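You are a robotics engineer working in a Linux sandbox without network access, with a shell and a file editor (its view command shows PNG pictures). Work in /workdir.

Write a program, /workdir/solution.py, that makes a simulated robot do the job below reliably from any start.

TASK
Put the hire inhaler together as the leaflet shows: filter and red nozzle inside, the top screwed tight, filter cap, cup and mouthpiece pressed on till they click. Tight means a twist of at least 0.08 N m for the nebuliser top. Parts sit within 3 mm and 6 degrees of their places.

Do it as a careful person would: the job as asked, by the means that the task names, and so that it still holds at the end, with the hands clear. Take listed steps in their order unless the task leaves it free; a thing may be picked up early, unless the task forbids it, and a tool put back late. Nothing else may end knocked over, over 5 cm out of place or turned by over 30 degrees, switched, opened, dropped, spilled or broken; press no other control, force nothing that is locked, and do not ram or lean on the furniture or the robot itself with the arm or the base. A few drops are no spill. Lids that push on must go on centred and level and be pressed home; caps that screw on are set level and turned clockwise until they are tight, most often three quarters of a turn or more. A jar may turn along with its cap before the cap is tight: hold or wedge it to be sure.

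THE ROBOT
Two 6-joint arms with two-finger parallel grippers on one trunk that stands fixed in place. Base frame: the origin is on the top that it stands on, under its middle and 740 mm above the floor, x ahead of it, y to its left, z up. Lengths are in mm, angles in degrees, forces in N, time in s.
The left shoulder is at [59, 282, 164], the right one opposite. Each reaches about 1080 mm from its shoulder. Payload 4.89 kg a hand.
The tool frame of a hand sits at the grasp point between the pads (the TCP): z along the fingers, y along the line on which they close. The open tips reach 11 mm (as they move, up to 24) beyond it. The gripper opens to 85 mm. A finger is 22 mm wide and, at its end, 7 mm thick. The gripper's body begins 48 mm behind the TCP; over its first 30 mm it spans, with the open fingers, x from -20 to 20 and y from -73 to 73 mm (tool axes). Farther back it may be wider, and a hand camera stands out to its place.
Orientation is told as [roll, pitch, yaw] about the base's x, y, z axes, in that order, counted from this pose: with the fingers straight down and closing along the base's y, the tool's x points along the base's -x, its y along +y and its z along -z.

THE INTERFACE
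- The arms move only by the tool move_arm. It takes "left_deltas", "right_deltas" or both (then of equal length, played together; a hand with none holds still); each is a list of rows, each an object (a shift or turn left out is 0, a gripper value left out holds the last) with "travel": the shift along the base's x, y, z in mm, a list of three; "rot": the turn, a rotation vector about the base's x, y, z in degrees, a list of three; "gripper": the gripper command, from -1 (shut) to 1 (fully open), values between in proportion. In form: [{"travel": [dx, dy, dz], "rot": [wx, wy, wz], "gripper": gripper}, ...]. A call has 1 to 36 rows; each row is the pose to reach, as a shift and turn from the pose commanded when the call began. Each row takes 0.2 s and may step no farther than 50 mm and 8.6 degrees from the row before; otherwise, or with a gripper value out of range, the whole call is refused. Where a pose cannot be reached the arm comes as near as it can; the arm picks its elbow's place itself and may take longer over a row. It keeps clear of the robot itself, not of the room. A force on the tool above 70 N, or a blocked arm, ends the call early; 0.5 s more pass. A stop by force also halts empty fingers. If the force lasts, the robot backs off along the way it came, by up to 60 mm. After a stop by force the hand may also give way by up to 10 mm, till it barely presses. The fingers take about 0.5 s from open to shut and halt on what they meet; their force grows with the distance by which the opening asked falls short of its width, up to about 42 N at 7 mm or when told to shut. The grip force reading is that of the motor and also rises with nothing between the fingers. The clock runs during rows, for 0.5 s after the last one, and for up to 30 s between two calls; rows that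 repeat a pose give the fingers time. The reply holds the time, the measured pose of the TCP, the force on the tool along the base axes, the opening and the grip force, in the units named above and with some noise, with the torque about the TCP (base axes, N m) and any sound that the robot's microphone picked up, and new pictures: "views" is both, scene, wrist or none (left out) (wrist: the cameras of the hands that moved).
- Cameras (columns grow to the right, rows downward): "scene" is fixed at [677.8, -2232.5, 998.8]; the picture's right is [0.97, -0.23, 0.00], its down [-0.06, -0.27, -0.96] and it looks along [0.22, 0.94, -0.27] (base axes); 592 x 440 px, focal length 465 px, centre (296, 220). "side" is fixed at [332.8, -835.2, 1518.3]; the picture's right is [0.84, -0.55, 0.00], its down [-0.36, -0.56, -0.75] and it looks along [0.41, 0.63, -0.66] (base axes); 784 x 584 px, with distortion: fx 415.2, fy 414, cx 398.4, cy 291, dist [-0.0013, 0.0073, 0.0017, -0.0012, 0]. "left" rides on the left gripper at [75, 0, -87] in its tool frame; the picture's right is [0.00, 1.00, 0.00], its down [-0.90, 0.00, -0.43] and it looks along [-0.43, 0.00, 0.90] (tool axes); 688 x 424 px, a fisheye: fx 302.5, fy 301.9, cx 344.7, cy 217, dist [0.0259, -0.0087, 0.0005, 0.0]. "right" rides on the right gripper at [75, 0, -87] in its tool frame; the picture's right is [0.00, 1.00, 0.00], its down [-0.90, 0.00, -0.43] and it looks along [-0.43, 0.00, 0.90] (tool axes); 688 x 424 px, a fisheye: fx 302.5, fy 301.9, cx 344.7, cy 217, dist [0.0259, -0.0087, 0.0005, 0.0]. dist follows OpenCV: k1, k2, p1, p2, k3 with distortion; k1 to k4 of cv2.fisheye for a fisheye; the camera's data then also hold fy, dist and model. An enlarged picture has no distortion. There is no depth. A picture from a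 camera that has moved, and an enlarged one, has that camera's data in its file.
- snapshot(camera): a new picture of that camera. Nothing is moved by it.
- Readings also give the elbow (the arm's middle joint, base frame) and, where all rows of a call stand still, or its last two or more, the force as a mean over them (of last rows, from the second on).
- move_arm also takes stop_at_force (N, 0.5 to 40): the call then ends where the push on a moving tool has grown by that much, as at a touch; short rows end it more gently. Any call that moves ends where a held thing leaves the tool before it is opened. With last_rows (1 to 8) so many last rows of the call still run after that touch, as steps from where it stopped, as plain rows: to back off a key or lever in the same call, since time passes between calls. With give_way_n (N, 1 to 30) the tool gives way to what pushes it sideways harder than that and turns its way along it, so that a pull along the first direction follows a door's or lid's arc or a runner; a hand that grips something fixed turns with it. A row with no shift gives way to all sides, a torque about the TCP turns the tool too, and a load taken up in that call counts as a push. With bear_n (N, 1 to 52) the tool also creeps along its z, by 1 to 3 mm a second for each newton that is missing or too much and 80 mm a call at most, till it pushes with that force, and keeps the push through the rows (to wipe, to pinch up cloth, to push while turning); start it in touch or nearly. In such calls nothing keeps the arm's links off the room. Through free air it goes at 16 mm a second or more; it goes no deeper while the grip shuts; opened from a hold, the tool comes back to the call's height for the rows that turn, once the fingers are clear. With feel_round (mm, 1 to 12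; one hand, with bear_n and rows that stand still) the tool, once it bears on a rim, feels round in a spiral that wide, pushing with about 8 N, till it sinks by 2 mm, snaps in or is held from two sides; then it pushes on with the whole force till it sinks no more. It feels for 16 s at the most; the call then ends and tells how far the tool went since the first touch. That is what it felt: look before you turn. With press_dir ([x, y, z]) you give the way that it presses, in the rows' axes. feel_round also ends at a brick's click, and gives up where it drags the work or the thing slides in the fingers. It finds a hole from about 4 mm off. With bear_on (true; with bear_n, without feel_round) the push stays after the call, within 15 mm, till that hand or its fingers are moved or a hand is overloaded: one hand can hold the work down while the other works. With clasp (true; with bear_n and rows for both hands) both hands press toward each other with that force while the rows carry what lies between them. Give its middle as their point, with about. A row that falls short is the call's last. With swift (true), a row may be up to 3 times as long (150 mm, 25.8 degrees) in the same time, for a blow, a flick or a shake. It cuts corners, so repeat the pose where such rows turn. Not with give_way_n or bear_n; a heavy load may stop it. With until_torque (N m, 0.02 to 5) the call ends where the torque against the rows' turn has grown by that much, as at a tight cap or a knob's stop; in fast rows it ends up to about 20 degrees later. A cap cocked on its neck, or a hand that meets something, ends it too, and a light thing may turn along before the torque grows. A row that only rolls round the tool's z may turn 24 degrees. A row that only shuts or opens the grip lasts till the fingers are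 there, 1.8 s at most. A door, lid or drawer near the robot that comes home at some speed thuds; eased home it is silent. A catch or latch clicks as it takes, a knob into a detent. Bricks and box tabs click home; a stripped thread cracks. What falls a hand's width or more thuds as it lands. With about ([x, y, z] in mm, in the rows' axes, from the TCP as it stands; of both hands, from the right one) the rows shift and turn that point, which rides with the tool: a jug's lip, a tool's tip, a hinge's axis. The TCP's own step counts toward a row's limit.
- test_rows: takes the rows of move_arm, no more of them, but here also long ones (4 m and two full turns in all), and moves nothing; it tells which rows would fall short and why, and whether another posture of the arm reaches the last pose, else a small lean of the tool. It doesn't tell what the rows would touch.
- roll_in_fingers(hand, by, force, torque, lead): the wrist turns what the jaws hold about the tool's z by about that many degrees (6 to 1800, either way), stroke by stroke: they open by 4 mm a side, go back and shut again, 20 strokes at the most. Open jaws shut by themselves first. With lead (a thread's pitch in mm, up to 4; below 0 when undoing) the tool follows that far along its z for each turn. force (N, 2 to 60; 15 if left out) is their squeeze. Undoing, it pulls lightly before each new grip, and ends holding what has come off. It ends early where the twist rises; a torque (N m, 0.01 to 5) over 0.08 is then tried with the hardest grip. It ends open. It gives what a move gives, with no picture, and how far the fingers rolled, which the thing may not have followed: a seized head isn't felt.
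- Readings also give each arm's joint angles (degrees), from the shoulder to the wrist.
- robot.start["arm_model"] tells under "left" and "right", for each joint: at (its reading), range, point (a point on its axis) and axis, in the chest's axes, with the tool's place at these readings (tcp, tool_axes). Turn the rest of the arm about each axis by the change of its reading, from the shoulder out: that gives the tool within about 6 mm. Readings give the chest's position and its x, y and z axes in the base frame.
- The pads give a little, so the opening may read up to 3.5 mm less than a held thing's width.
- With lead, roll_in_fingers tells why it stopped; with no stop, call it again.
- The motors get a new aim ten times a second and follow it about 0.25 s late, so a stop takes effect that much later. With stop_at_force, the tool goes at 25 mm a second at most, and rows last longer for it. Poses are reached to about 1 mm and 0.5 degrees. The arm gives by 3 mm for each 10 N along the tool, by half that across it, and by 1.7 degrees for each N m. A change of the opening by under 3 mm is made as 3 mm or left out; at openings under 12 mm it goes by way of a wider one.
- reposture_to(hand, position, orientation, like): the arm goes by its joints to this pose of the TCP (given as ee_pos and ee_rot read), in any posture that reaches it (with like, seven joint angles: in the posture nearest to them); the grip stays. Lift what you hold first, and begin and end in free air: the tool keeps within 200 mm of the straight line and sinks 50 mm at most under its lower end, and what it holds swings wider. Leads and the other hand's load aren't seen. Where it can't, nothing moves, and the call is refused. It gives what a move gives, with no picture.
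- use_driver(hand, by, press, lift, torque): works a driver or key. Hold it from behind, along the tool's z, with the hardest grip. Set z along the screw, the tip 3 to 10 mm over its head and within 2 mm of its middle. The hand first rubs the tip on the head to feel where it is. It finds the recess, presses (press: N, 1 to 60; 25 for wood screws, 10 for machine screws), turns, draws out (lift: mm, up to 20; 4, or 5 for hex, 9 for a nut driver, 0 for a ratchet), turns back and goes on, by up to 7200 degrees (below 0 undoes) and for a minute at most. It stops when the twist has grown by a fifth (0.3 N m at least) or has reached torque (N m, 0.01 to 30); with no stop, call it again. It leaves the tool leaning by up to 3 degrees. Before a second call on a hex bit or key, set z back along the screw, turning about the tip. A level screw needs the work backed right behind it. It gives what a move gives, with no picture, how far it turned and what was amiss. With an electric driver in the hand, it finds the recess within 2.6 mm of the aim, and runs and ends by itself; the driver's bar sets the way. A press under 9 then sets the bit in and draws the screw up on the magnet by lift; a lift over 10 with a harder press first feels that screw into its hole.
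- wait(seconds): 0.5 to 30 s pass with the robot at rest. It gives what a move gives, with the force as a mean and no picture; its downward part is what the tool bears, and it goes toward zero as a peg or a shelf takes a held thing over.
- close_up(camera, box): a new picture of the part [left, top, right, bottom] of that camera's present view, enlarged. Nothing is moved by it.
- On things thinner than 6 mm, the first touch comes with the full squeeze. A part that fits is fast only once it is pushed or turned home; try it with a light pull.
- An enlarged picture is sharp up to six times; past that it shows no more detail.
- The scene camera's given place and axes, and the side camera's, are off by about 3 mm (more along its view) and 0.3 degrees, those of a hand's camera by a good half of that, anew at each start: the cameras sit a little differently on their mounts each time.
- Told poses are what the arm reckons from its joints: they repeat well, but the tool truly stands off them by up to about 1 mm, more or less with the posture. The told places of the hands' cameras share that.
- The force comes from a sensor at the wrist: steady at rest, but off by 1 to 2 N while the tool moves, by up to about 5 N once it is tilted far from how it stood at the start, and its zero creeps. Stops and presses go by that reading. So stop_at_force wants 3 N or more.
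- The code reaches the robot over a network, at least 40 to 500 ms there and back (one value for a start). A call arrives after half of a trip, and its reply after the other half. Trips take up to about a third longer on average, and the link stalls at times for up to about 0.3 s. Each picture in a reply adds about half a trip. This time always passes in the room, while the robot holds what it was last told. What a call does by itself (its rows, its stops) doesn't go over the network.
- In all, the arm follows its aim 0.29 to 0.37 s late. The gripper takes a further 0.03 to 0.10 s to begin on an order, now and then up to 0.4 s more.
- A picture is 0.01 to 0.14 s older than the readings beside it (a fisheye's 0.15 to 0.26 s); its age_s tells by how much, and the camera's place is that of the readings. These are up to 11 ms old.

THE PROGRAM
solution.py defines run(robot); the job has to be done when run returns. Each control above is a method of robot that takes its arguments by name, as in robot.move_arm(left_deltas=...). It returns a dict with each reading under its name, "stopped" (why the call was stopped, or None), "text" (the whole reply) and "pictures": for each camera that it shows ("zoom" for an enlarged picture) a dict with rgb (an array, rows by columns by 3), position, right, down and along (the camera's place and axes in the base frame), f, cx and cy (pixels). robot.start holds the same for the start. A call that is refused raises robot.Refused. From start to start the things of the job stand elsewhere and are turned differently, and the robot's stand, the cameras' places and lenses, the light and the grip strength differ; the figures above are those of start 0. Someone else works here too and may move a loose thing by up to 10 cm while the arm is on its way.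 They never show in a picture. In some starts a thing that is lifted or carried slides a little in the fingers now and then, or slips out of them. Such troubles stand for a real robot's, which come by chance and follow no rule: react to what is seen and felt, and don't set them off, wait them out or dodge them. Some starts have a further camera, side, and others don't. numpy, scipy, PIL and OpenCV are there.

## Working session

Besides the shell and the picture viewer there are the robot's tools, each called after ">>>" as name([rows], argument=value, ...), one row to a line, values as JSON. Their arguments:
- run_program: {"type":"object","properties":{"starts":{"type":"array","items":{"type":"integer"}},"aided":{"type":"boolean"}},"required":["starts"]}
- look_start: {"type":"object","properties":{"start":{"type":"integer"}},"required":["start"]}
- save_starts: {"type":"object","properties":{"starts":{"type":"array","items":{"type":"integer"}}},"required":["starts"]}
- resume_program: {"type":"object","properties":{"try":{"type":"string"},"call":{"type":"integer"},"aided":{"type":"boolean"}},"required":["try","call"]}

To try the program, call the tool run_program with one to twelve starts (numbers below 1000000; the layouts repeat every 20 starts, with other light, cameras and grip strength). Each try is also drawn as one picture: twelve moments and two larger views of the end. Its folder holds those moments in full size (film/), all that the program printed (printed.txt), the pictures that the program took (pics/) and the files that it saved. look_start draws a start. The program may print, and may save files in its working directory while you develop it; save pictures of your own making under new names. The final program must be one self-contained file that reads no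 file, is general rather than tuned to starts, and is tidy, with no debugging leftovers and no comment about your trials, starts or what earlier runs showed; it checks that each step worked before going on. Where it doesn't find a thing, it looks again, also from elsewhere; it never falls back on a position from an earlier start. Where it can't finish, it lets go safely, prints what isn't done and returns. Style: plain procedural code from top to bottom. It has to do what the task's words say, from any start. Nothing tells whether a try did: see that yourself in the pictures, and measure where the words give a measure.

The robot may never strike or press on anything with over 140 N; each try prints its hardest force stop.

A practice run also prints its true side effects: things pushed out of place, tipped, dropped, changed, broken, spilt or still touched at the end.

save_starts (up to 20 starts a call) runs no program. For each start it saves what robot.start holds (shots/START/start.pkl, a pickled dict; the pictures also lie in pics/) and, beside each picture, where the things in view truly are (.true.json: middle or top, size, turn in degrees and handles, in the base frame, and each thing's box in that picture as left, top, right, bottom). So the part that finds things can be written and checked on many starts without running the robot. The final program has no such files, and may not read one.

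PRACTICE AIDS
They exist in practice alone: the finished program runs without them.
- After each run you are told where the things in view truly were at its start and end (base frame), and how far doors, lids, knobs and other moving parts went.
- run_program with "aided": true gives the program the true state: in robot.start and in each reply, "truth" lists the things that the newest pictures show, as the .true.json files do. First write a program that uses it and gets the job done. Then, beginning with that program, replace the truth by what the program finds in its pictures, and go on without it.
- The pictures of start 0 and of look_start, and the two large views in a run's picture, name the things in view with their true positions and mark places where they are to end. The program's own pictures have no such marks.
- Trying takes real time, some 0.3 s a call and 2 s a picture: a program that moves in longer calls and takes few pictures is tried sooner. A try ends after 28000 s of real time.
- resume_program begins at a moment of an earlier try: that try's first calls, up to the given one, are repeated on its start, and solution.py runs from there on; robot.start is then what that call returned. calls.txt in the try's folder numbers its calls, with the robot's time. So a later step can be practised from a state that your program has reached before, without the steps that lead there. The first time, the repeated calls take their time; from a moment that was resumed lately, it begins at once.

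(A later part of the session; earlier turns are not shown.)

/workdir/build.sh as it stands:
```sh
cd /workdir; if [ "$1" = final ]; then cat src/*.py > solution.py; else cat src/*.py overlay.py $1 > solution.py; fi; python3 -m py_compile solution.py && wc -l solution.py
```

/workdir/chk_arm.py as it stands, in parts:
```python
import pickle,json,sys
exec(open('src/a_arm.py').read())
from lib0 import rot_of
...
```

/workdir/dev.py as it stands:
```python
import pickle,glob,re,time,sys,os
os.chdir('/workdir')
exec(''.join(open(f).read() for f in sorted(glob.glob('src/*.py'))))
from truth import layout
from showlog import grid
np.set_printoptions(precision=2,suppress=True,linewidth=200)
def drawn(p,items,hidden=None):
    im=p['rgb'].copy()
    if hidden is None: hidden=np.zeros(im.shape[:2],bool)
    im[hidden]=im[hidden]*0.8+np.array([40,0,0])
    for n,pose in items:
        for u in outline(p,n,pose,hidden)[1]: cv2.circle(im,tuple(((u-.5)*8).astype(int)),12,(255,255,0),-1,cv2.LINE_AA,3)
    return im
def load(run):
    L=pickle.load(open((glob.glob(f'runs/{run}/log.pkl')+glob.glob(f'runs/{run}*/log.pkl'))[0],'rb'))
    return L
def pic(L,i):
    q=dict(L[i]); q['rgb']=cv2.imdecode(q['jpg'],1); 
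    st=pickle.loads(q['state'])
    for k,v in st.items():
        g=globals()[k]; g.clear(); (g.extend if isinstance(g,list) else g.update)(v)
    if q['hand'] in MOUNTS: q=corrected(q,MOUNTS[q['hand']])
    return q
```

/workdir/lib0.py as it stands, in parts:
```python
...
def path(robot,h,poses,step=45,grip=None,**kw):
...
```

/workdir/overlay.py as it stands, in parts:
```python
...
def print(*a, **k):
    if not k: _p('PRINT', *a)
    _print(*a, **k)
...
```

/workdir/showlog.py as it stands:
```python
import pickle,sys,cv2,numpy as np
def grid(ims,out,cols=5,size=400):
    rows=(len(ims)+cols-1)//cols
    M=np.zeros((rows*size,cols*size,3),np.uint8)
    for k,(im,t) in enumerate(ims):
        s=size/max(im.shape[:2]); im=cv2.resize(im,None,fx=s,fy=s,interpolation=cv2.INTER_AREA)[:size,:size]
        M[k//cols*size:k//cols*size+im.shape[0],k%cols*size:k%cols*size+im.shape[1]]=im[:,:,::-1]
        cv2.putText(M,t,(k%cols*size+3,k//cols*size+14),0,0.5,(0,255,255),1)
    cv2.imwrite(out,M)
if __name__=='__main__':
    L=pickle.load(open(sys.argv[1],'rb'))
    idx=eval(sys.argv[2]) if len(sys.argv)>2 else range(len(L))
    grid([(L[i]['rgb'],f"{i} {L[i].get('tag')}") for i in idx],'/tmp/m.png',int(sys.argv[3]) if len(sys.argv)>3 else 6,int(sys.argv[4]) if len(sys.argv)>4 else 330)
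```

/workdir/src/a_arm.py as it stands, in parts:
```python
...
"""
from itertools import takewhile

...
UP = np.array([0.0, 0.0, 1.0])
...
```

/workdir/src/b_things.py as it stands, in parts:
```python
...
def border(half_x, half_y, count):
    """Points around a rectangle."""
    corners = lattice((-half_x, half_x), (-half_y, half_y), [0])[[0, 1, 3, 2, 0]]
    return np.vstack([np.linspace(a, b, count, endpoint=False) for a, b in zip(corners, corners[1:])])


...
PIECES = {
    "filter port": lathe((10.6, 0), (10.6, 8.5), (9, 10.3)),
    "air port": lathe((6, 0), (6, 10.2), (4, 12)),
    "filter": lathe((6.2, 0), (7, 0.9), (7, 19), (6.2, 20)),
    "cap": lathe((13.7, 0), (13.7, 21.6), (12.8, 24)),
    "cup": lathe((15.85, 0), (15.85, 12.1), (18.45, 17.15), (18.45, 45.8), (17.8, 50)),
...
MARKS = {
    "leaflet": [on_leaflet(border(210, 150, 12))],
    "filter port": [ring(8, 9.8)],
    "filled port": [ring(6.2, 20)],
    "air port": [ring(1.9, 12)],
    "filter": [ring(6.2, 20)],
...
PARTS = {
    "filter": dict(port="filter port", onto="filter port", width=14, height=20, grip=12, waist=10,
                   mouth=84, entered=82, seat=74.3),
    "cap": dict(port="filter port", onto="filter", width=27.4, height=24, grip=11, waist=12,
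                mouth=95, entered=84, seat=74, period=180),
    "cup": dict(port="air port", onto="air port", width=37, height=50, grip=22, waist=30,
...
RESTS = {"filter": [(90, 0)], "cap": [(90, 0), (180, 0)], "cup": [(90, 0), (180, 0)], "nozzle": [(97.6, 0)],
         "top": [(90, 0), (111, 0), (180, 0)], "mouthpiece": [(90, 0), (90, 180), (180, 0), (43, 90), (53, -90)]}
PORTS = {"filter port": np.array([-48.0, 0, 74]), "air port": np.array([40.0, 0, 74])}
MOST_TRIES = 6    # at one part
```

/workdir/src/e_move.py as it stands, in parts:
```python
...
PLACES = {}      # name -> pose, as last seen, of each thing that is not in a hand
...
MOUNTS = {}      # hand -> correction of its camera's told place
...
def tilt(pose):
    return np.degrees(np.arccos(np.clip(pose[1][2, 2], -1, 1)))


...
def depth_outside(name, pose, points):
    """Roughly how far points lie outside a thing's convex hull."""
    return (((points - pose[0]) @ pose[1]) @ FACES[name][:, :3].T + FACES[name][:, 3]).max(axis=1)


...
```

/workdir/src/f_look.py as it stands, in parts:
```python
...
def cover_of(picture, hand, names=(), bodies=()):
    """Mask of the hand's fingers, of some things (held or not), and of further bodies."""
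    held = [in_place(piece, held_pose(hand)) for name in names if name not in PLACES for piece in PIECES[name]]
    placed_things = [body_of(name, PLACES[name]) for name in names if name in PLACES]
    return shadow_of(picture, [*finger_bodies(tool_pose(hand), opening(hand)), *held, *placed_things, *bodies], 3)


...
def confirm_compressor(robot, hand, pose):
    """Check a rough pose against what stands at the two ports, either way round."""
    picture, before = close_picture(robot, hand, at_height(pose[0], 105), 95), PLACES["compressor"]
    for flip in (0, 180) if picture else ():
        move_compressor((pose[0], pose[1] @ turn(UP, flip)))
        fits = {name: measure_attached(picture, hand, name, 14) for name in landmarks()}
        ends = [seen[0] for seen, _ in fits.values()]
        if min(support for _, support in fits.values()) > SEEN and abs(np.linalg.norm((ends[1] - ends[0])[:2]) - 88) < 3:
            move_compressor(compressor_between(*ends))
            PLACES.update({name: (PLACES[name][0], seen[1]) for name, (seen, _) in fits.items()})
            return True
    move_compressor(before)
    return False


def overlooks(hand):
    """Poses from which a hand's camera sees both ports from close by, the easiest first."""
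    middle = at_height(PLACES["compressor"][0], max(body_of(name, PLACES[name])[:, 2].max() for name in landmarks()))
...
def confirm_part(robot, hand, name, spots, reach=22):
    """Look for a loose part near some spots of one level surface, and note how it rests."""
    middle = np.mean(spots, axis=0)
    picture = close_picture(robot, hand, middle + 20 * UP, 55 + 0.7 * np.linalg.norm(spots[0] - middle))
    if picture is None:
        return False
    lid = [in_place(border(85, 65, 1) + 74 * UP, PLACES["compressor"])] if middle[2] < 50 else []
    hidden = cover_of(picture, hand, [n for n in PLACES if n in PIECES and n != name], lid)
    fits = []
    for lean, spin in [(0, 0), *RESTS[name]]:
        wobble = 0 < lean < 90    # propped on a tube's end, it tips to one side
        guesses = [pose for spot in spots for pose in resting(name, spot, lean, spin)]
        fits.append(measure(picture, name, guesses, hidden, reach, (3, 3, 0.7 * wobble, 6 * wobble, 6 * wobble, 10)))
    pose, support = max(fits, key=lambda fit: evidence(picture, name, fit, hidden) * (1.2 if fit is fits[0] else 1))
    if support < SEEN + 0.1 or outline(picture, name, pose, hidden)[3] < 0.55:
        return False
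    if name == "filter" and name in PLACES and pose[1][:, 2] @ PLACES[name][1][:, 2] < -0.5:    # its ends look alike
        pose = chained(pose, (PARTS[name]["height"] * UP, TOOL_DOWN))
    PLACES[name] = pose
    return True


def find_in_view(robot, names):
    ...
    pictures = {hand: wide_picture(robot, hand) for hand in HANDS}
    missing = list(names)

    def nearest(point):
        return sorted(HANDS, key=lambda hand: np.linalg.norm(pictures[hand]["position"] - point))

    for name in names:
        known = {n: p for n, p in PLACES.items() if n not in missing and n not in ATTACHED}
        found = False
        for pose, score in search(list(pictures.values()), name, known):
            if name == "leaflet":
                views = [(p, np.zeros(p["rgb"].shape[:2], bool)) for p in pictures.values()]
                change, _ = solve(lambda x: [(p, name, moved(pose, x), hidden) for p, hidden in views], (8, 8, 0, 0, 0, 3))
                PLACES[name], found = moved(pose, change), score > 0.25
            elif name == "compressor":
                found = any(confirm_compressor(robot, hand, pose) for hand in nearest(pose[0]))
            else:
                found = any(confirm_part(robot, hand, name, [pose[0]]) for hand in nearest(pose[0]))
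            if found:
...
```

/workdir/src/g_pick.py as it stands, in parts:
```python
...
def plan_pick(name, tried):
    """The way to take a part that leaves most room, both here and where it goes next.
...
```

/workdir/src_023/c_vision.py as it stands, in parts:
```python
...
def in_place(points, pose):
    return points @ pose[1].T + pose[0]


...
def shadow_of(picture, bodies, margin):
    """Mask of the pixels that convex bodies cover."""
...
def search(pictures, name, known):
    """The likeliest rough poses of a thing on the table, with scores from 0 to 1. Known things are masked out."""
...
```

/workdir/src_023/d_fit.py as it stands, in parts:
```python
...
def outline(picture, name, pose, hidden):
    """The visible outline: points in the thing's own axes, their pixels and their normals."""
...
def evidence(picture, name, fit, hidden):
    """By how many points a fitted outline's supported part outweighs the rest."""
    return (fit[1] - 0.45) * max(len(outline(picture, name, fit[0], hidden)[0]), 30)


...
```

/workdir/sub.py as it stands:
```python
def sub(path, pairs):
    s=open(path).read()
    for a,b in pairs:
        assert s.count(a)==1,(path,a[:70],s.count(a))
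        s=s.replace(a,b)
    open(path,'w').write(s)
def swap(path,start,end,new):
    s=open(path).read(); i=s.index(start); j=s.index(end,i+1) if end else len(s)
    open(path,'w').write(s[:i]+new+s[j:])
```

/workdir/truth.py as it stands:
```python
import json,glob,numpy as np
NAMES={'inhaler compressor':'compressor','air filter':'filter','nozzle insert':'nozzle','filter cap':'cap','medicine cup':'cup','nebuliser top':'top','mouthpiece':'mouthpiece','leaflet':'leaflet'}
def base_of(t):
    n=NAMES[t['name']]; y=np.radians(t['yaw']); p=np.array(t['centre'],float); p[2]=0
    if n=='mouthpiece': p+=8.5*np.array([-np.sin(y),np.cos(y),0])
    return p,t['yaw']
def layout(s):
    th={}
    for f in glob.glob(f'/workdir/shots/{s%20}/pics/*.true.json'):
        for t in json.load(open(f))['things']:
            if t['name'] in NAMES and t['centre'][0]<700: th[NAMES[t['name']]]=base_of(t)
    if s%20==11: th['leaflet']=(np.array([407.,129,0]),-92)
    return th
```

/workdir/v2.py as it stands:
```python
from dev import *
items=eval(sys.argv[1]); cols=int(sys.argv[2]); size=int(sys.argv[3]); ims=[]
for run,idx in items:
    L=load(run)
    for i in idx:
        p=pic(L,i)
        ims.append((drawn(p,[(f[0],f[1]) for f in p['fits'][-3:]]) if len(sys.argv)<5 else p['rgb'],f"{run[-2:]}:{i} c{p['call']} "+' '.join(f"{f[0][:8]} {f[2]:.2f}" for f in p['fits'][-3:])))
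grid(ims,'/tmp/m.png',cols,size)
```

View /tmp/m.png

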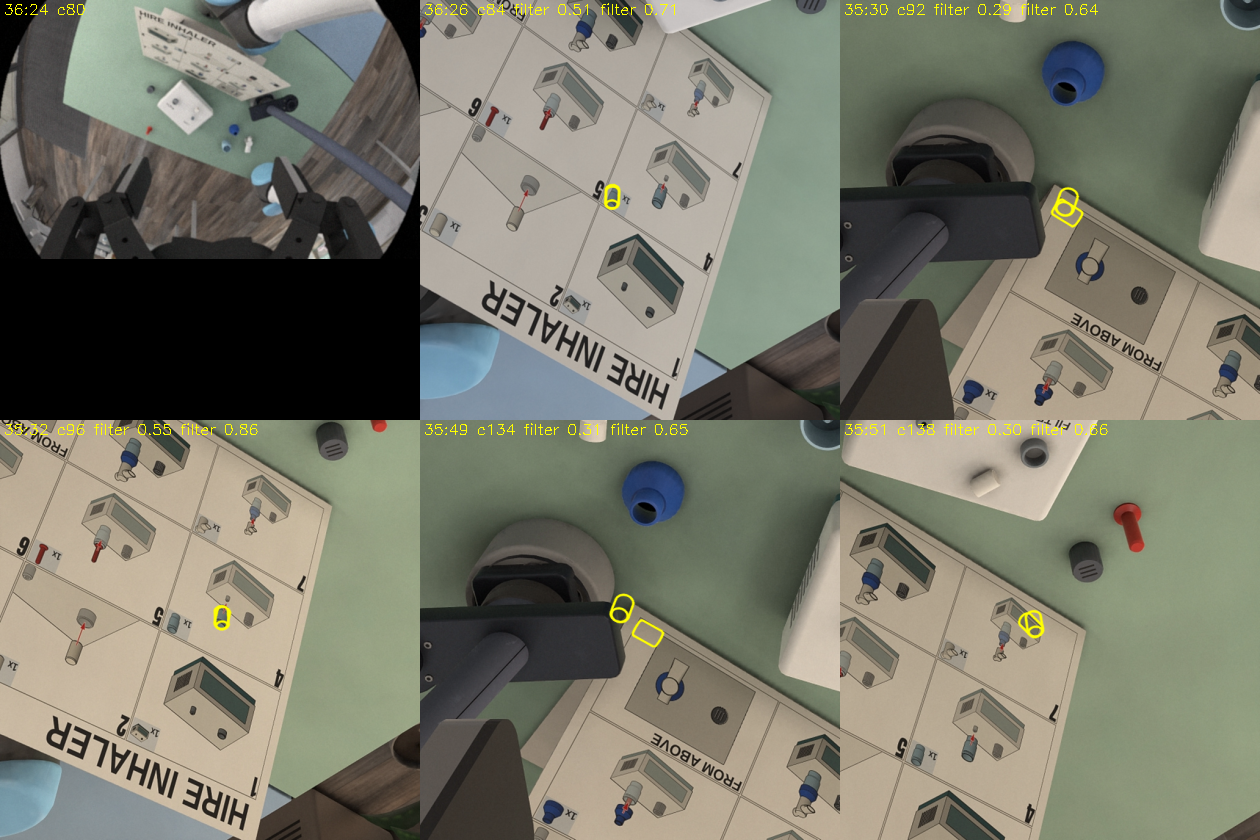

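```bash
cd /workdir && cp -r src src_026 && python3 - <<'E'
from sub import *
sub('src/f_look.py',[('''    lid = [in_place(border(85, 65, 1) + 74 * UP, PLACES["compressor"])] if middle[2] < 50 else []
    hidden = cover_of(picture, hand, [n for n in PLACES if n in PIECES and n != name], lid)
''','''    screens = [in_place(border(85, 65, 1) + 74 * UP, PLACES["compressor"])] if middle[2] < 50 else []
    if "leaflet" in PLACES and middle[2] < 50:    # its drawings look like the parts
        screens.append(in_place(MARKS["leaflet"][0], PLACES["leaflet"]))
    hidden = cover_of(picture, hand, [n for n in PLACES if n in PIECES and n != name], screens)
''')])
sub('src/b_things.py',[('''         "top": [(90, 0), (111, 0), (180, 0)], "mouthpiece": [(90, 0), (90, 180), (180, 0), (43, 90), (53, -90)]}''','''         "top": [(90, 0), (111, 0), (180, 0)],
         "mouthpiece": [(90, 0), (90, 180), (180, 0), (43, 90), (53, -90), (90, -90)]}''')])
E
cat t_conf.py; nproc
```

```text
from dev import *
rows=[]
for run in sorted(glob.glob('runs/02[123]_*')+glob.glob('runs/019_*')):
    L=load(run[5:])
    for i,q in enumerate(L):
        f=[f for f in q['fits'] if f[0] in PARTS and f[3] is not None and f[4][0] in (14,22) and f[4][1]==(3,3,0,0,0,10) and f[1][0][2]<110]
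        if len(f)<2 or f[0][0]!=f[1][0]: continue
        name=f[0][0]; f=[x for x in f if x[0]==name]
        if len(f)!=1+len(RESTS[name]): continue
        p=pic(L,i); hand=q['hand']
        lid=[in_place(border(85,65,1)+74*UP,PLACES['compressor'])] if f[0][1][0][2]<50 else []
        hid=cover_of(p,hand,[n for n in PLACES if n in PIECES and n!=name],lid)
        ev=[evidence(p,name,x[1:3],hid)*(1.2 if k==0 else 1) for k,x in enumerate(f)]; b=f[int(np.argmax(ev))]
        share=outline(p,name,b[1],hid)[3]; t=q['truth'].get(name)
        if t is None or b[2]<0.5: continue
        mid=in_place(PARTS[name]['height']/2*UP,b[1]); d=np.linalg.norm((mid-t[:3])[:2])
        rows.append((run[5:],i,name,b[2],share,d,tilt(b[1]),t[4],np.linalg.norm(p['position']-mid)))
pickle.dump(rows,open('/tmp/rows.pkl','wb'))
good=[r for r in rows if r[5]<20 and abs(r[6]-r[7])<25]
print(len(good),'good; lowest:')
for r in sorted(good,key=lambda r:r[3]*r[4])[:14]: print('  ',r[:3],np.round(r[3:],2))
bad=[r for r in rows if r not in good]
print(len(bad),'bad; highest:')
for r in sorted(bad,key=lambda r:-r[3]*r[4])[:12]: print('  ',r[:3],np.round(r[3:],2))
print('lying good',[(r[0][-2:],r[1],r[2],round(r[3],2)) for r in good if r[7]>20 and r[8]<260])
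2
```

```bash
cd /workdir && awk '/INJECT mouth/{f=1} f' runs/027_start38/log.txt | cut -c1-170 | head -60
```

```text
[312  616s]   INJECT mouthpiece [289.7 121.4 204.8] lean 0
[313  616s]       TRUE mouthpiece 186 84 18 148 179
[313  616s]    ** move_arm ['heard: thud'] 
[316  621s] PRINT Trouble with the mouthpiece: the mouthpiece has slipped out of the fingers.
[329  637s]    pic 46 cap [291.8  35.9  74. ] d [-13.4  -1.    0. ] yaw 164.7 tilt 0 sup 0.22
[329  637s]    pic 46 top [232.5  82.5 116. ] d [ 1.5 -1.6  0. ] yaw 84.9 tilt 0 sup 0.18
[329  637s]    pic 46 cap [211.2 102.6  74. ] d [-13.1  14.1   0. ] yaw -33.9 tilt 0 sup 0.36
[329  637s]    pic 46 top [294.2  49.7 116. ] d [-4.2  8.6  0. ] yaw -95.1 tilt 0 sup 0.16
[331  639s]    pic 47 cap [296.1  30.9  74. ] d [-9.1 -5.9  0. ] yaw 161.7 tilt 0 sup 0.15
[331  639s]    pic 47 top [226.1  89.1 116. ] d [-4.9  5.   0. ] yaw 84.9 tilt 0 sup 0.22
[331  639s]    pic 47 cap [226.6 106.3  74. ] d [ 2.3 17.9  0. ] yaw -28.5 tilt 0 sup 0.33
[331  639s]    pic 47 top [298.6  43.2 116. ] d [0.2 2.1 0. ] yaw -95.1 tilt 0 sup 0.15
[333  641s]    pic 48 cap [326.5  29.5  74. ] d [-14.4  15.2   0. ] yaw 146.4 tilt 0 sup 0.19
[333  641s]    pic 48 top [253.3  52.4 116. ] d [-13.1  -8.8   0. ] yaw 85.2 tilt 0 sup 0.34
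[333  641s]    pic 48 cap [256.   51.7  74. ] d [ -3.7 -13.8   0. ] yaw -43.8 tilt 0 sup 0.24
[333  641s]    pic 48 top [332.7  17.6 116. ] d [-1.4 -0.9  0. ] yaw -94.8 tilt 0 sup 0.16
[335  642s]    pic 49 cap [356.7  26.   74. ] d [15.8 11.7  0. ] yaw 151.8 tilt 0 sup 0.41
[335  642s]    pic 49 top [256.5  50.1 116. ] d [ -9.9 -11.1   0. ] yaw 85.2 tilt 0 sup 0.19
[335  642s]    pic 49 cap [250.9  78.2  74. ] d [-8.8 12.8  0. ] yaw -13.0 tilt 0 sup 0.12
[335  642s]    pic 49 top [329.4  29.1 116. ] d [-4.7 10.6  0. ] yaw -94.8 tilt 0 sup 0.18
[337  644s]    pic 50 cap [298.6 -15.3  74. ] d [-7.5 10.9  0. ] yaw 145.4 tilt 0 sup 0.17
[337  644s]    pic 50 top [250.1  41.8 116. ] d [11.3 11.4  0. ] yaw 77.4 tilt 0 sup 0.34
[337  644s]    pic 50 cap [236.3  29.3  74. ] d [ 3.6 -6.3  0. ] yaw -24.5 tilt 0 sup 0.19
[337  644s]    pic 50 top [315.  -11.4 116. ] d [15.1  9.7  0. ] yaw -102.6 tilt 0 sup 0.14
[339  645s]    pic 51 cap [316.4 -35.6  74. ] d [10.4 -9.4  0. ] yaw 152.2 tilt 0 sup 0.39
[339  645s]    pic 51 top [234.1  15.7 116. ] d [ -4.7 -14.8   0. ] yaw 77.4 tilt 0 sup 0.20
[339  645s]    pic 51 cap [217.7  41.6  74. ] d [-15.   6.   0.] yaw -34.0 tilt 0 sup 0.25
[339  645s]    pic 51 top [296.9 -23.7 116. ] d [-3.  -2.7  0. ] yaw -102.6 tilt 0 sup 0.21
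[339  645s] found  MISSING compressor
[345  650s]    pic 54 cap [292.1  35.4  74. ] d [-13.1  -3.3   0. ] yaw 162.1 tilt 0 sup 0.22
[345  650s]    pic 54 mouthpiece [248.2  74.3 155. ] d [ 17.4 -11.4   0. ] yaw 162.4 tilt 0 sup 0.27
[345  650s]    pic 54 cap [213.5 106.   74. ] d [-10.6  16.    0. ] yaw -33.7 tilt 0 sup 0.36
[345  650s]    pic 54 mouthpiece [307.4  56.9 155. ] d [ 8.9 13.9  0. ] yaw -31.6 tilt 0 sup 0.24
[347  652s]    pic 55 cap [295.6  27.   74. ] d [ -9.6 -11.7   0. ] yaw 167.0 tilt 0 sup 0.16
[347  652s]    pic 55 mouthpiece [220.5  77.2 155. ] d [-10.4  -8.6   0. ] yaw 159.2 tilt 0 sup 0.29
[347  652s]    pic 55 cap [227.2 106.5  74. ] d [ 3.1 16.5  0. ] yaw -29.3 tilt 0 sup 0.35
[347  652s]    pic 55 mouthpiece [303.   58.5 155. ] d [ 4.6 15.5  0. ] yaw -16.3 tilt 0 sup 0.40
[349  654s]    pic 56 cap [326.2  29.2  74. ] d [-14.4  13.7   0. ] yaw 147.9 tilt 0 sup 0.20
[349  654s]    pic 56 mouthpiece [279.9  55.1 155. ] d [13.2 -8.   0. ] yaw 153.0 tilt 0 sup 0.37
[349  654s]    pic 56 cap [254.7  54.1  74. ] d [ -5.2 -13.3   0. ] yaw -62.8 tilt 0 sup 0.26
[349  654s]    pic 56 mouthpiece [348.9   4.1 155. ] d [ 15.  -15.7   0. ] yaw -50.5 tilt 0 sup 0.27
[351  656s]    pic 57 cap [355.7  24.3  74. ] d [15.1  8.8  0. ] yaw 153.2 tilt 0 sup 0.40
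[351  656s]    pic 57 mouthpiece [274.8  72.2 155. ] d [8.2 9.1 0. ] yaw 131.2 tilt 0 sup 0.40
[351  656s]    pic 57 cap [244.5  82.3  74. ] d [-15.4  14.9   0. ] yaw -23.8 tilt 0 sup 0.13
[351  656s]    pic 57 mouthpiece [336.9   3.2 155. ] d [  3.  -16.6   0. ] yaw -40.3 tilt 0 sup 0.34
[353  658s]    pic 58 cap [300.5 -12.   74. ] d [-12.4  11.7   0. ] yaw 144.0 tilt 0 sup 0.20
[353  658s]    pic 58 mouthpiece [259.3  25.1 155. ] d [17.4 -3.3  0. ] yaw 150.2 tilt 0 sup 0.21
[353  658s]    pic 58 cap [251.4  47.9  74. ] d [15.9 14.9  0. ] yaw -37.1 tilt 0 sup 0.25
[353  658s]    pic 58 mouthpiece [319.4 -25.9 155. ] d [12.9 -6.9  0. ] yaw -50.8 tilt 0 sup 0.26
[355  660s]    pic 59 cap [318.1 -33.7  74. ] d [  5.2 -10.    0. ] yaw 139.5 tilt 0 sup 0.37
[355  660s]    pic 59 mouthpiece [234.3  38.6 155. ] d [-7.6 10.3  0. ] yaw 147.7 tilt 0 sup 0.38
[355  660s]    pic 59 cap [217.6  41.9  74. ] d [-17.9   8.8   0. ] yaw -35.6 tilt 0 sup 0.25
[355  660s]    pic 59 mouthpiece [320.8 -22.4 155. ] d [14.4 -3.5  0. ] yaw -31.8 tilt 0 sup 0.24
[355  660s] found  MISSING compressor
[361  664s]    pic 62 cap [291.8  36.   74. ] d [-12.7  -1.    0. ] yaw 163.6 tilt 0 sup 0.23
[361  664s]    pic 62 top [222.4  66.1 116. ] d [ -7.3 -17.3   0. ] yaw 85.7 tilt 0 sup 0.19
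[361  664s]    pic 62 cap [212.9 104.7  74. ] d [-9.9 17.2  0. ] yaw -29.0 tilt 0 sup 0.37
[361  664s]    pic 62 top [294.2  49.6 116. ] d [-3.5  8.3  0. ] yaw -94.3 tilt 0 sup 0.15
[363  666s]    pic 63 cap [294.8  22.   74. ] d [ -9.7 -15.1   0. ] yaw 162.7 tilt 0 sup 0.18
[363  666s]    pic 63 top [226.   89.5 116. ] d [-3.7  6.2  0. ] yaw 85.7 tilt 0 sup 0.20
```

```bash
cd /workdir && python3 v2.py "[('027_start38',[44,45,46,47])]" 2 600; grep -v "   pic" runs/027_start38/log.txt | grep -E "inspected|found|TRUE compr|PRINT" | cut -c1-200 | tail -42
```

```text
[432  734s] found leaflet [164.0, 253.0, 0.0] 46/0 
[444  752s] found mouthpiece [189.0, 89.0, 37.0] 149/180 
[444  752s] PRINT Trouble with the mouthpiece: the mouthpiece is out of reach.
[467  783s] found  MISSING compressor
[483  798s] found  MISSING compressor
[489  803s] found compressor [291.0, 69.0, 0.0] 58/0 
[493  805s] found leaflet [163.0, 258.0, 0.0] 49/0 
[513  873s] found  MISSING mouthpiece
[522  926s] found mouthpiece [193.0, 90.0, 37.0] 147/180 
[522  926s] PRINT Trouble with the mouthpiece: the mouthpiece is out of reach.
[544  952s] found  MISSING compressor
[560  966s] found  MISSING compressor
[576  979s] found  MISSING compressor
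[594  997s] found  MISSING compressor
[608 1010s] found  MISSING compressor
[625 1026s] found  MISSING compressor
[634 1039s] found compressor [291.0, 71.0, 0.0] 58/0 
[638 1042s] found leaflet [164.0, 253.0, 0.0] 46/0 
[650 1060s] found mouthpiece [189.0, 89.0, 37.0] 148/180 
[650 1060s] PRINT Trouble with the mouthpiece: the mouthpiece is out of reach.
[672 1090s] found  MISSING compressor
[688 1105s] found  MISSING compressor
[704 1118s] found  MISSING compressor
[721 1134s] found  MISSING compressor
[735 1147s] found  MISSING compressor
[752 1163s] found  MISSING compressor
[761 1176s] found compressor [291.0, 71.0, 0.0] 58/0 
[765 1179s] found leaflet [164.0, 253.0, 0.0] 46/0 
[777 1197s] found mouthpiece [189.0, 89.0, 37.0] 149/180 
[777 1197s] PRINT Trouble with the mouthpiece: the mouthpiece is out of reach.
[799 1228s] found  MISSING compressor
[815 1242s] found  MISSING compressor
[831 1255s] found  MISSING compressor
[848 1271s] found  MISSING compressor
[862 1284s] found  MISSING compressor
[880 1301s] found  MISSING compressor
[890 1315s] found compressor [291.0, 71.0, 0.0] 58/0 
[894 1318s] found leaflet [164.0, 253.0, 0.0] 46/0 
[906 1336s] found mouthpiece [189.0, 89.0, 37.0] 149/180 
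[906 1336s] PRINT Trouble with the mouthpiece: the mouthpiece is out of reach.
[912 1354s] PRINT Not done: mouthpiece.
[912 1354s] PRINT twist 0.03 twist 0.35 | 1354s cpu 447
```

View /tmp/m.png

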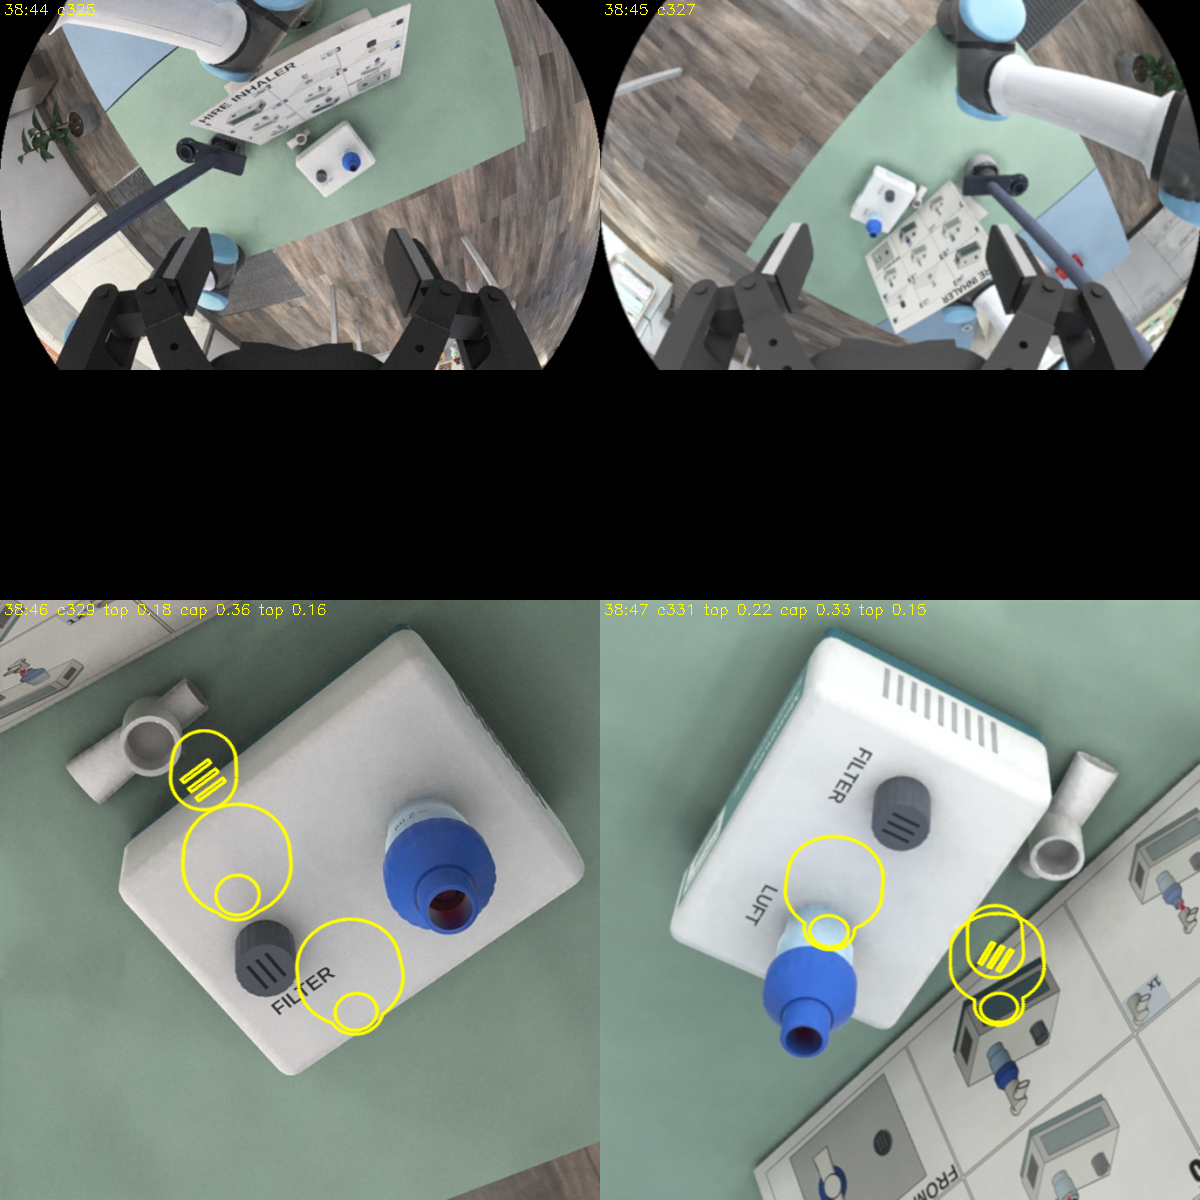

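```bash
cd /workdir && python3 - <<'E'
from sub import *
sub('src/a_arm.py',[('from itertools import takewhile','from itertools import chain, takewhile')])
sub('src/f_look.py',[('''        found = False
        for pose, score in search(list(pictures.values()), name, known):
''','''        last_measured = [(PLACES[name], 1.0)] if name == "compressor" and MOUNTS else []
        found = False
        for pose, score in chain(last_measured, search(list(pictures.values()), name, known)):
''')])
E
cat > t_conf2.py <<'E'
from dev import *
import itertools
# replay confirm_part on logged pictures: does the leaflet's mask lose true finds / remove false ones?
lost=[];kept=0;removed=[];still=[]
for run in sorted(glob.glob('runs/02[4567]_*')):
    L=load(run[5:])
    for i,q in enumerate(L):
        f=[f for f in q['fits'] if f[0] in PARTS and f[3] is not None and f[4][0] in (14,22) and f[4][1][5]==10 and f[4][1][:2]==(3,3) and f[1][0][2]<60]
        if len(f)<2 or f[0][0]!=f[1][0]: continue
        name=f[0][0]; f=[x for x in f if x[0]==name]
        p=pic(L,i); hand=q['hand']
        if 'leaflet' not in PLACES: continue
        lid=[in_place(border(85,65,1)+74*UP,PLACES['compressor'])]
        oth=[n for n in PLACES if n in PIECES and n!=name]
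        hid=cover_of(p,hand,oth,lid); hid2=cover_of(p,hand,oth,lid+[in_place(MARKS['leaflet'][0],PLACES['leaflet'])])
        ev=[evidence(p,name,x[1:3],hid)*(1.2 if k==0 else 1) for k,x in enumerate(f)]; b=f[int(np.argmax(ev))]
        s1=outline(p,name,b[1],hid)[3]; s2=outline(p,name,b[1],hid2)[3]; t=q['truth'].get(name)
        if t is None or b[2]<0.65 or s1<0.55: continue
        mid=in_place(PARTS[name]['height']/2*UP,b[1]); d=np.linalg.norm((mid-t[:3])[:2])
        row=(run[5:],i,name,round(b[2],2),round(s1,2),round(s2,2),int(d))
        if d<20:
            if s2<s1-0.05: lost.append(row)
            else: kept+=1
        else: (removed if s2<0.55 else still).append(row)
print(kept,'kept; affected',lost); print('removed',len(removed)); print('still',still)
E
timeout 550 python3 t_conf2.py
```

```text
903 kept; affected [('025_start16', 61, 'mouthpiece', 0.73, np.float64(1.0), np.float64(0.87), 8), ('025_start19', 5, 'nozzle', 0.96, np.float64(1.0), np.float64(0.9), 0), ('025_start19', 20, 'nozzle', 0.96, np.float64(1.0), np.float64(0.89), 1), ('025_start19', 42, 'nozzle', 0.97, np.float64(1.0), np.float64(0.71), 0), ('026_start23', 38, 'mouthpiece', 0.77, np.float64(1.0), np.float64(0.92), 9), ('026_start23', 39, 'mouthpiece', 0.95, np.float64(1.0), np.float64(0.0), 9), ('027_start35', 171, 'mouthpiece', 0.66, np.float64(1.0), np.float64(0.62), 10), ('027_start39', 25, 'nozzle', 0.93, np.float64(1.0), np.float64(0.94), 2), ('027_start39', 34, 'nozzle', 0.98, np.float64(1.0), np.float64(0.71), 0)]
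removed 9
still [('024_start14', 125, 'filter', 0.69, np.float64(1.0), np.float64(1.0), 98), ('025_start7', 30, 'cup', 0.78, np.float64(0.74), np.float64(0.74), 64), ('027_start33', 82, 'top', 0.73, np.float64(0.57), np.float64(0.57), 163), ('027_start33', 98, 'top', 0.73, np.float64(0.57), np.float64(0.57), 164), ('027_start33', 141, 'top', 0.72, np.float64(0.56), np.float64(0.56), 164)]
```

```bash
cd /workdir && grep -E "pic .* mouthpiece" runs/027_start35/log.txt | awk '/\[52[6-9]|\[53[0-9]|\[56[0-9]/' | cut -c1-130 | head -30
```

```text
[530 1035s]    pic 136 mouthpiece [ 399.8 -185.3   -0. ] d [-4.6 -6.   0. ] yaw -49.1 tilt 0 sup 0.23
[530 1035s]    pic 136 mouthpiece [ 418.1 -162.7   14.1] d [32.3 16.6  0. ] yaw -127.9 tilt 90 sup 0.33
[530 1035s]    pic 136 mouthpiece [ 418.1 -162.6   14.1] d [32.2 16.7  0. ] yaw 23.6 tilt 90 sup 0.32
[530 1035s]    pic 136 mouthpiece [ 395.  -191.7   37.3] d [ -9.3 -12.4   0. ] yaw -44.0 tilt 180 sup 0.28
[530 1035s]    pic 136 mouthpiece [ 405.8 -179.4   10.2] d [14.1 -0.1  0.6] yaw 151.1 tilt 45 sup 0.38
[530 1035s]    pic 136 mouthpiece [ 397.4 -190.2   10.8] d [  7.8 -10.9  -0.5] yaw -35.4 tilt 53 sup 0.49
[537 1059s]    pic 139 mouthpiece [-114.  -294.6    0. ] d [20.8 -4.2  0. ] yaw 97.4 tilt 0 sup 0.31
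[537 1059s]    pic 139 mouthpiece [-134.3 -250.6   14.1] d [19.  39.8  0. ] yaw -81.0 tilt 90 sup 0.37
[537 1059s]    pic 139 mouthpiece [-148.1 -253.3   14.1] d [ 5.2 37.1  0. ] yaw 74.0 tilt 90 sup 0.42
[537 1059s]    pic 139 mouthpiece [-149.  -275.1   37.3] d [-14.2  15.3   0. ] yaw -83.9 tilt 180 sup 0.29
[537 1059s]    pic 139 mouthpiece [-144.9 -274.3    9.4] d [ 2.6 16.1 -0.2] yaw -76.4 tilt 42 sup 0.37
[537 1059s]    pic 139 mouthpiece [-142.3 -273.9   11.3] d [ 7.3 16.5  0. ] yaw 103.2 tilt 53 sup 0.34
[561 1174s]    pic 149 mouthpiece [ 400.2 -171.6    0. ] d [-21.5  -1.6   0. ] yaw -132.6 tilt 0 sup 0.34
[561 1174s]    pic 149 mouthpiece [ 381.8 -165.4   14.1] d [-21.4   4.6   0. ] yaw 17.7 tilt 90 sup 0.51
[561 1174s]    pic 149 mouthpiece [ 391.7 -207.6   14.1] d [-11.4 -37.6   0. ] yaw -170.8 tilt 90 sup 0.32
[561 1174s]    pic 149 mouthpiece [ 406.6 -174.7   37.3] d [-15.   -4.7   0. ] yaw 179.5 tilt 180 sup 0.41
[561 1174s]    pic 149 mouthpiece [ 399.2 -156.4    8.8] d [-9.9 13.6 -0.8] yaw 23.7 tilt 37 sup 0.43
[561 1174s]    pic 149 mouthpiece [ 389.4 -193.9   11.9] d [-17.5 -23.9   0.6] yaw -33.6 tilt 53 sup 0.36
[563 1192s]    pic 150 mouthpiece [ 404.8 -188.7    0. ] d [-16.8 -18.7   0. ] yaw -38.2 tilt 0 sup 0.27
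[563 1192s]    pic 150 mouthpiece [ 398.3 -192.3   14.1] d [ -4.9 -22.3   0. ] yaw 50.3 tilt 90 sup 0.45
[563 1192s]    pic 150 mouthpiece [ 398.7 -192.6   14.1] d [ -4.4 -22.6  -0. ] yaw -156.2 tilt 90 sup 0.45
[563 1192s]    pic 150 mouthpiece [ 396.  -189.7   37.3] d [-25.7 -19.7   0. ] yaw -42.3 tilt 180 sup 0.37
[563 1192s]    pic 150 mouthpiece [ 394.2 -198.    13.2] d [-14.8 -28.    3.6] yaw 140.5 tilt 56 sup 0.62
[563 1192s]    pic 150 mouthpiece [ 399.6 -192.3   11.4] d [ -7.3 -22.3   0.1] yaw -32.8 tilt 53 sup 0.78
[567 1207s]    pic 151 mouthpiece [ 394.5 -190.3    0.1] d [-12.2 -11.    0. ] yaw -37.0 tilt 0 sup 0.47
[567 1207s]    pic 151 mouthpiece [ 389.1 -161.    14.2] d [ 1.  18.3  0. ] yaw -37.3 tilt 90 sup 0.21
[567 1207s]    pic 151 mouthpiece [ 411.  -179.9   14.2] d [22.8 -0.6  0. ] yaw -43.1 tilt 90 sup 0.19
[567 1207s]    pic 151 mouthpiece [ 406.6 -175.5   37.4] d [-0.   3.8  0. ] yaw 145.6 tilt 180 sup 0.34
[567 1207s]    pic 151 mouthpiece [ 407.2 -176.5    9.6] d [13.2  2.8 -0.1] yaw -43.8 tilt 43 sup 0.41
[567 1207s]    pic 151 mouthpiece [ 404.  -175.1   15.5] d [12.2  4.1  4.2] yaw 147.7 tilt 66 sup 0.62
```

```bash
cd /workdir && cat > /tmp/t.py <<'E'
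import sys; sys.path.insert(0,'/workdir')
from dev import *
ims=[]
for run,i in [('026_start23',39),('026_start23',38),('025_start19',42),('027_start39',34),('027_start35',171),('027_start35',151)]:
    L=load(run); p=pic(L,i); b=in_place(MARKS['leaflet'][0],PLACES['leaflet'])
    print(run,i,p['position'],((b-p['position'])@p['along']).min())
    hid=shadow_of(p,[b],3); f=max(p['fits'],key=lambda f:f[2])
    ims.append((drawn(p,[f[:2]],hid),f'{run} {i}'))
grid(ims,'/tmp/m.png',3,420)
E
python3 /tmp/t.py
```

```text
026_start23 39 [356.25 331.78 109.05] -225.11625550725282
026_start23 38 [390.96 209.83 205.21] 56.79982439988707
025_start19 42 [237.05 -22.44 200.13] 36.21944373529856
027_start39 34 [239.93 -22.02 201.22] 40.60860088979014
027_start35 171 [511.14 -54.81 133.98] 281.15292347016754
027_start35 151 [510.54 -55.4  134.07] 280.8105367867467
```

View /tmp/m.png

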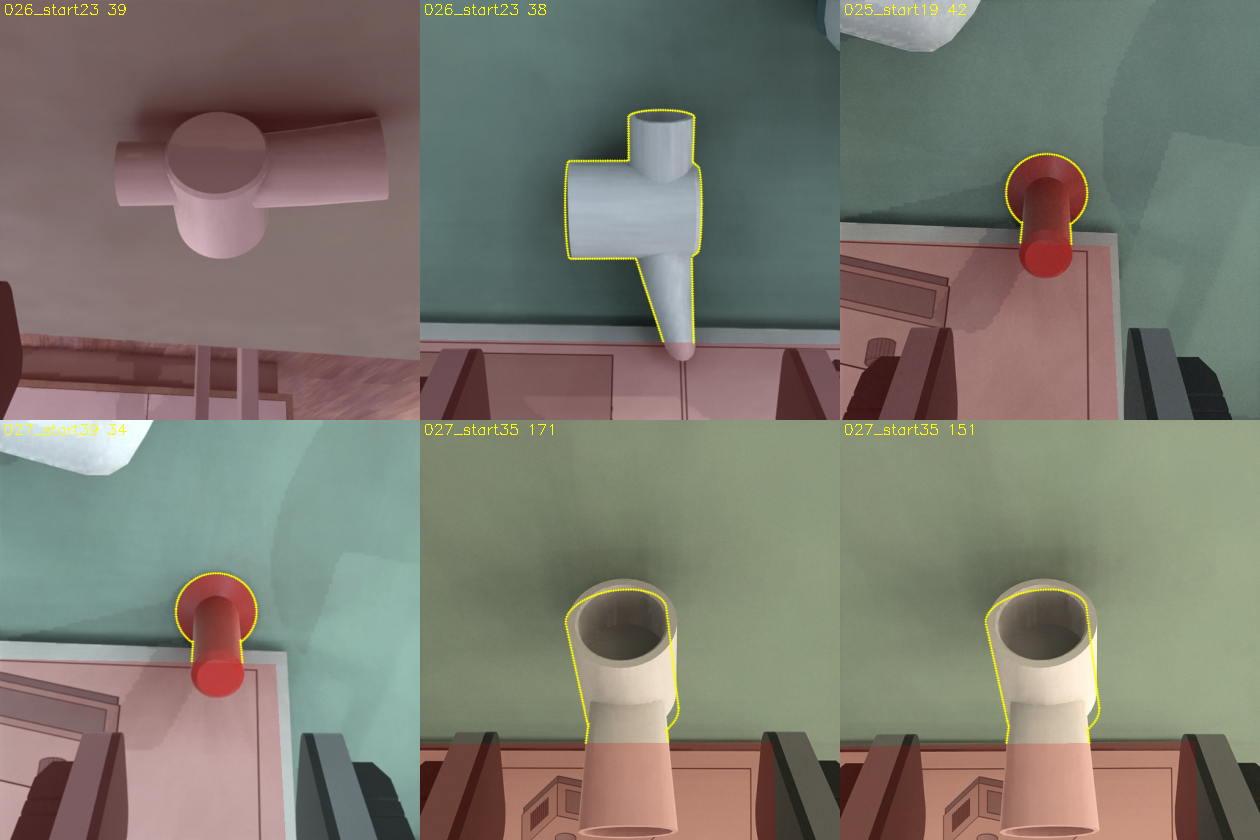

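```bash
cd /workdir && python3 - <<'E'
from sub import *
sub('src/f_look.py',[('''    screens = [in_place(border(85, 65, 1) + 74 * UP, PLACES["compressor"])] if middle[2] < 50 else []
    if "leaflet" in PLACES and middle[2] < 50:    # its drawings look like the parts
        screens.append(in_place(MARKS["leaflet"][0], PLACES["leaflet"]))
    hidden = cover_of(picture, hand, [n for n in PLACES if n in PIECES and n != name], screens)
''','''    lid = [in_place(border(85, 65, 1) + 74 * UP, PLACES["compressor"])] if middle[2] < 50 else []
    hidden = cover_of(picture, hand, [n for n in PLACES if n in PIECES and n != name], lid)
'''),
('''        return False
    if name == "filter" and''','''        return False
    sight = np.linspace(picture["position"], in_place(PARTS[name]["height"] / 2 * UP, pose), 200)
    if "leaflet" in PLACES and depth_outside("leaflet", PLACES["leaflet"], sight).min() < 1.5:    # one of its drawings
        return False
    if name == "filter" and''')])
sub('t_conf2.py',[("s2=outline(p,name,b[1],hid2)[3];","s2=depth_outside('leaflet',PLACES['leaflet'],np.linspace(p['position'],in_place(PARTS[name]['height']/2*UP,b[1]),200)).min();"),
("if s2<s1-0.05","if s2<12"),("s2<0.55 else","s2<1.5 else"),("round(s1,2),round(s2,2)","round(float(s1),2),round(float(s2),1)")])
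E
timeout 550 python3 t_conf2.py
cat > /tmp/t.py <<'E'
import sys; sys.path.insert(0,'/workdir')
from dev import *
import dev
L=load('027_start35')
for i in (136,150,151):
    p=pic(L,i)
    dev.close_picture=lambda *a: p
    t=time.time(); S=[]
    m0=dev.measure
    def m(*a):
        r=m0(*a); S.append(round(r[1],2)); return r
    dev.measure=m
    r=confirm_part(None,L[i]['hand'],'mouthpiece',[np.array([403,-180,0.])]); dev.measure=m0
    print(i,r,S,PLACES.get('mouthpiece',[0])[0],round(tilt(PLACES['mouthpiece'])),L[i]['truth']['mouthpiece'],round(time.time()-t,1))
print(plan_pick('mouthpiece',[]))
E
python3 /tmp/t.py
```

```text
912 kept; affected []
removed 9
still [('024_start14', 125, 'filter', 0.69, 1.0, 144.8, 98), ('025_start7', 30, 'cup', 0.78, 0.74, 164.0, 64), ('027_start33', 82, 'top', 0.73, 0.57, 81.2, 163), ('027_start33', 98, 'top', 0.73, 0.57, 80.8, 164), ('027_start33', 141, 'top', 0.72, 0.56, 81.0, 164)]
136 True [0.24, 0.31, 0.31, 0.32, 0.37, 0.57, 0.71] [ 414.53 -165.61   26.85] 90 (403.0, -182.0, 36.0, 143.0, 90) 43.5
150 True [0.29, 0.46, 0.45, 0.38, 0.57, 0.78, 0.91] [ 415.48 -166.16   26.85] 90 (403.0, -182.0, 36.0, 143.0, 90) 5.1
151 True [0.47, 0.29, 0.25, 0.32, 0.4, 0.58, 0.93] [ 413.1  -167.22   26.85] 90 (403.0, -182.0, 36.0, 143.0, 90) 33.4
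['left', (array([ 405.54, -177.12,   34.64]), array([[ 0.49,  0.79, -0.36],
       [ 0.64, -0.61, -0.47],
       [-0.59,  0.  , -0.81]])), (array([ 430.52, -144.42,   91.27]), array([[ 0.49,  0.79, -0.36],
       [ 0.64, -0.61, -0.47],
       [-0.59,  0.  , -0.81]])), 28, array([[-0.79,  0.  , -0.61],
       [ 0.61, -0.  , -0.79],
       [-0.  , -1.  ,  0.  ]])]
```

```bash
cd /workdir && sh build.sh final && awk 'length>120{print FILENAME":"FNR": "length": "$0}' src/*.py; python3 -m pyflakes solution.py 2>&1 | head; python3 - <<'E'
import ast,re
s=open('/workdir/solution.py').read(); t=ast.parse(s)
names=[n.name for n in t.body if isinstance(n,(ast.FunctionDef,ast.ClassDef))]
for n in t.body:
    if isinstance(n,ast.Assign):
        for x in ast.walk(n.targets[0]):
            if isinstance(x,ast.Name): names.append(x.id)
print([n for n in set(names) if len(re.findall(r'\b'+n+r'\b',s))<2])
E
```

```text
1469 solution.py
src/d_fit.py:88: 123:                                    for (picture, _, pose, _), (points, normals, edges) in zip(scene(y * spread), matches)])
src/e_move.py:92: 123:     groups = [placed(fingers, position, axes), placed(body, position, axes), link_balls(links[4:]), link_balls(links[1:4])]
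src/e_move.py:94: 129:     far_position, far_axes, far_links = arm_frames(other(hand), joints_of(other(hand)) if other_joints is None else other_joints)
src/e_move.py:95: 122:     far_hand = placed(np.vstack(hand_balls(opening(other(hand)) if other_joints is None else 40)), far_position, far_axes)
src/e_move.py:118: 123:         worst = max(worst, (np.maximum(0, 25 - gap) ** 2 + 40 * np.maximum(0, 6 - gap) ** 2).sum() + 20 * near_limit.sum())
src/e_move.py:148: 122:     return any(depth_outside(name, PLACES[name], line).min() < 12 for name in ("compressor", "leaflet") if name in PLACES)
src/f_look.py:100: 121:         if min(support for _, support in fits.values()) > SEEN and abs(np.linalg.norm((ends[1] - ends[0])[:2]) - 88) < 3:
src/f_look.py:180: 124:         poses.append((spot - at_height(PARTS[name]["height"] / 2 * axes[:, 2], body_of(name, (0, axes))[:, 2].min()), axes))
src/f_look.py:228: 123:                 change, _ = solve(lambda x: [(p, name, moved(pose, x), hidden) for p, hidden in views], (8, 8, 0, 0, 0, 3))
src/g_pick.py:113: 122:                 picks = with_sequel([rated(hand, *grasp) for grasp in grasps(name, pose)], next_step, 5 if detour else 12)
src/h_job.py:23: 121:     start = np.array([in_place(20 * UP, rough) - in_place(20 * UP, expected), swing_from(expected[1], rough[1])]) @ frame
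src/h_job.py:82: 124:     options = [(effort(hand, [pose], width, ignore=at_port(part["port"])) + 10 * width * abs(pose[1][:, 1] @ outward), pose)
src/h_job.py:158: 125:             cost = risk(hand, [hold, drawn_back(hold, 65)], 60, ignore=at_port("air port"), other_joints=PARKED[other(hand)])
src/h_job.py:190: 126:         hand, = cheapest([(overlooks(h)[0][0] + 200 * (h not in MOUNTS), h) for h in HANDS], "the compressor is out of reach")
python3.13: No module named pyflakes
['run']
```

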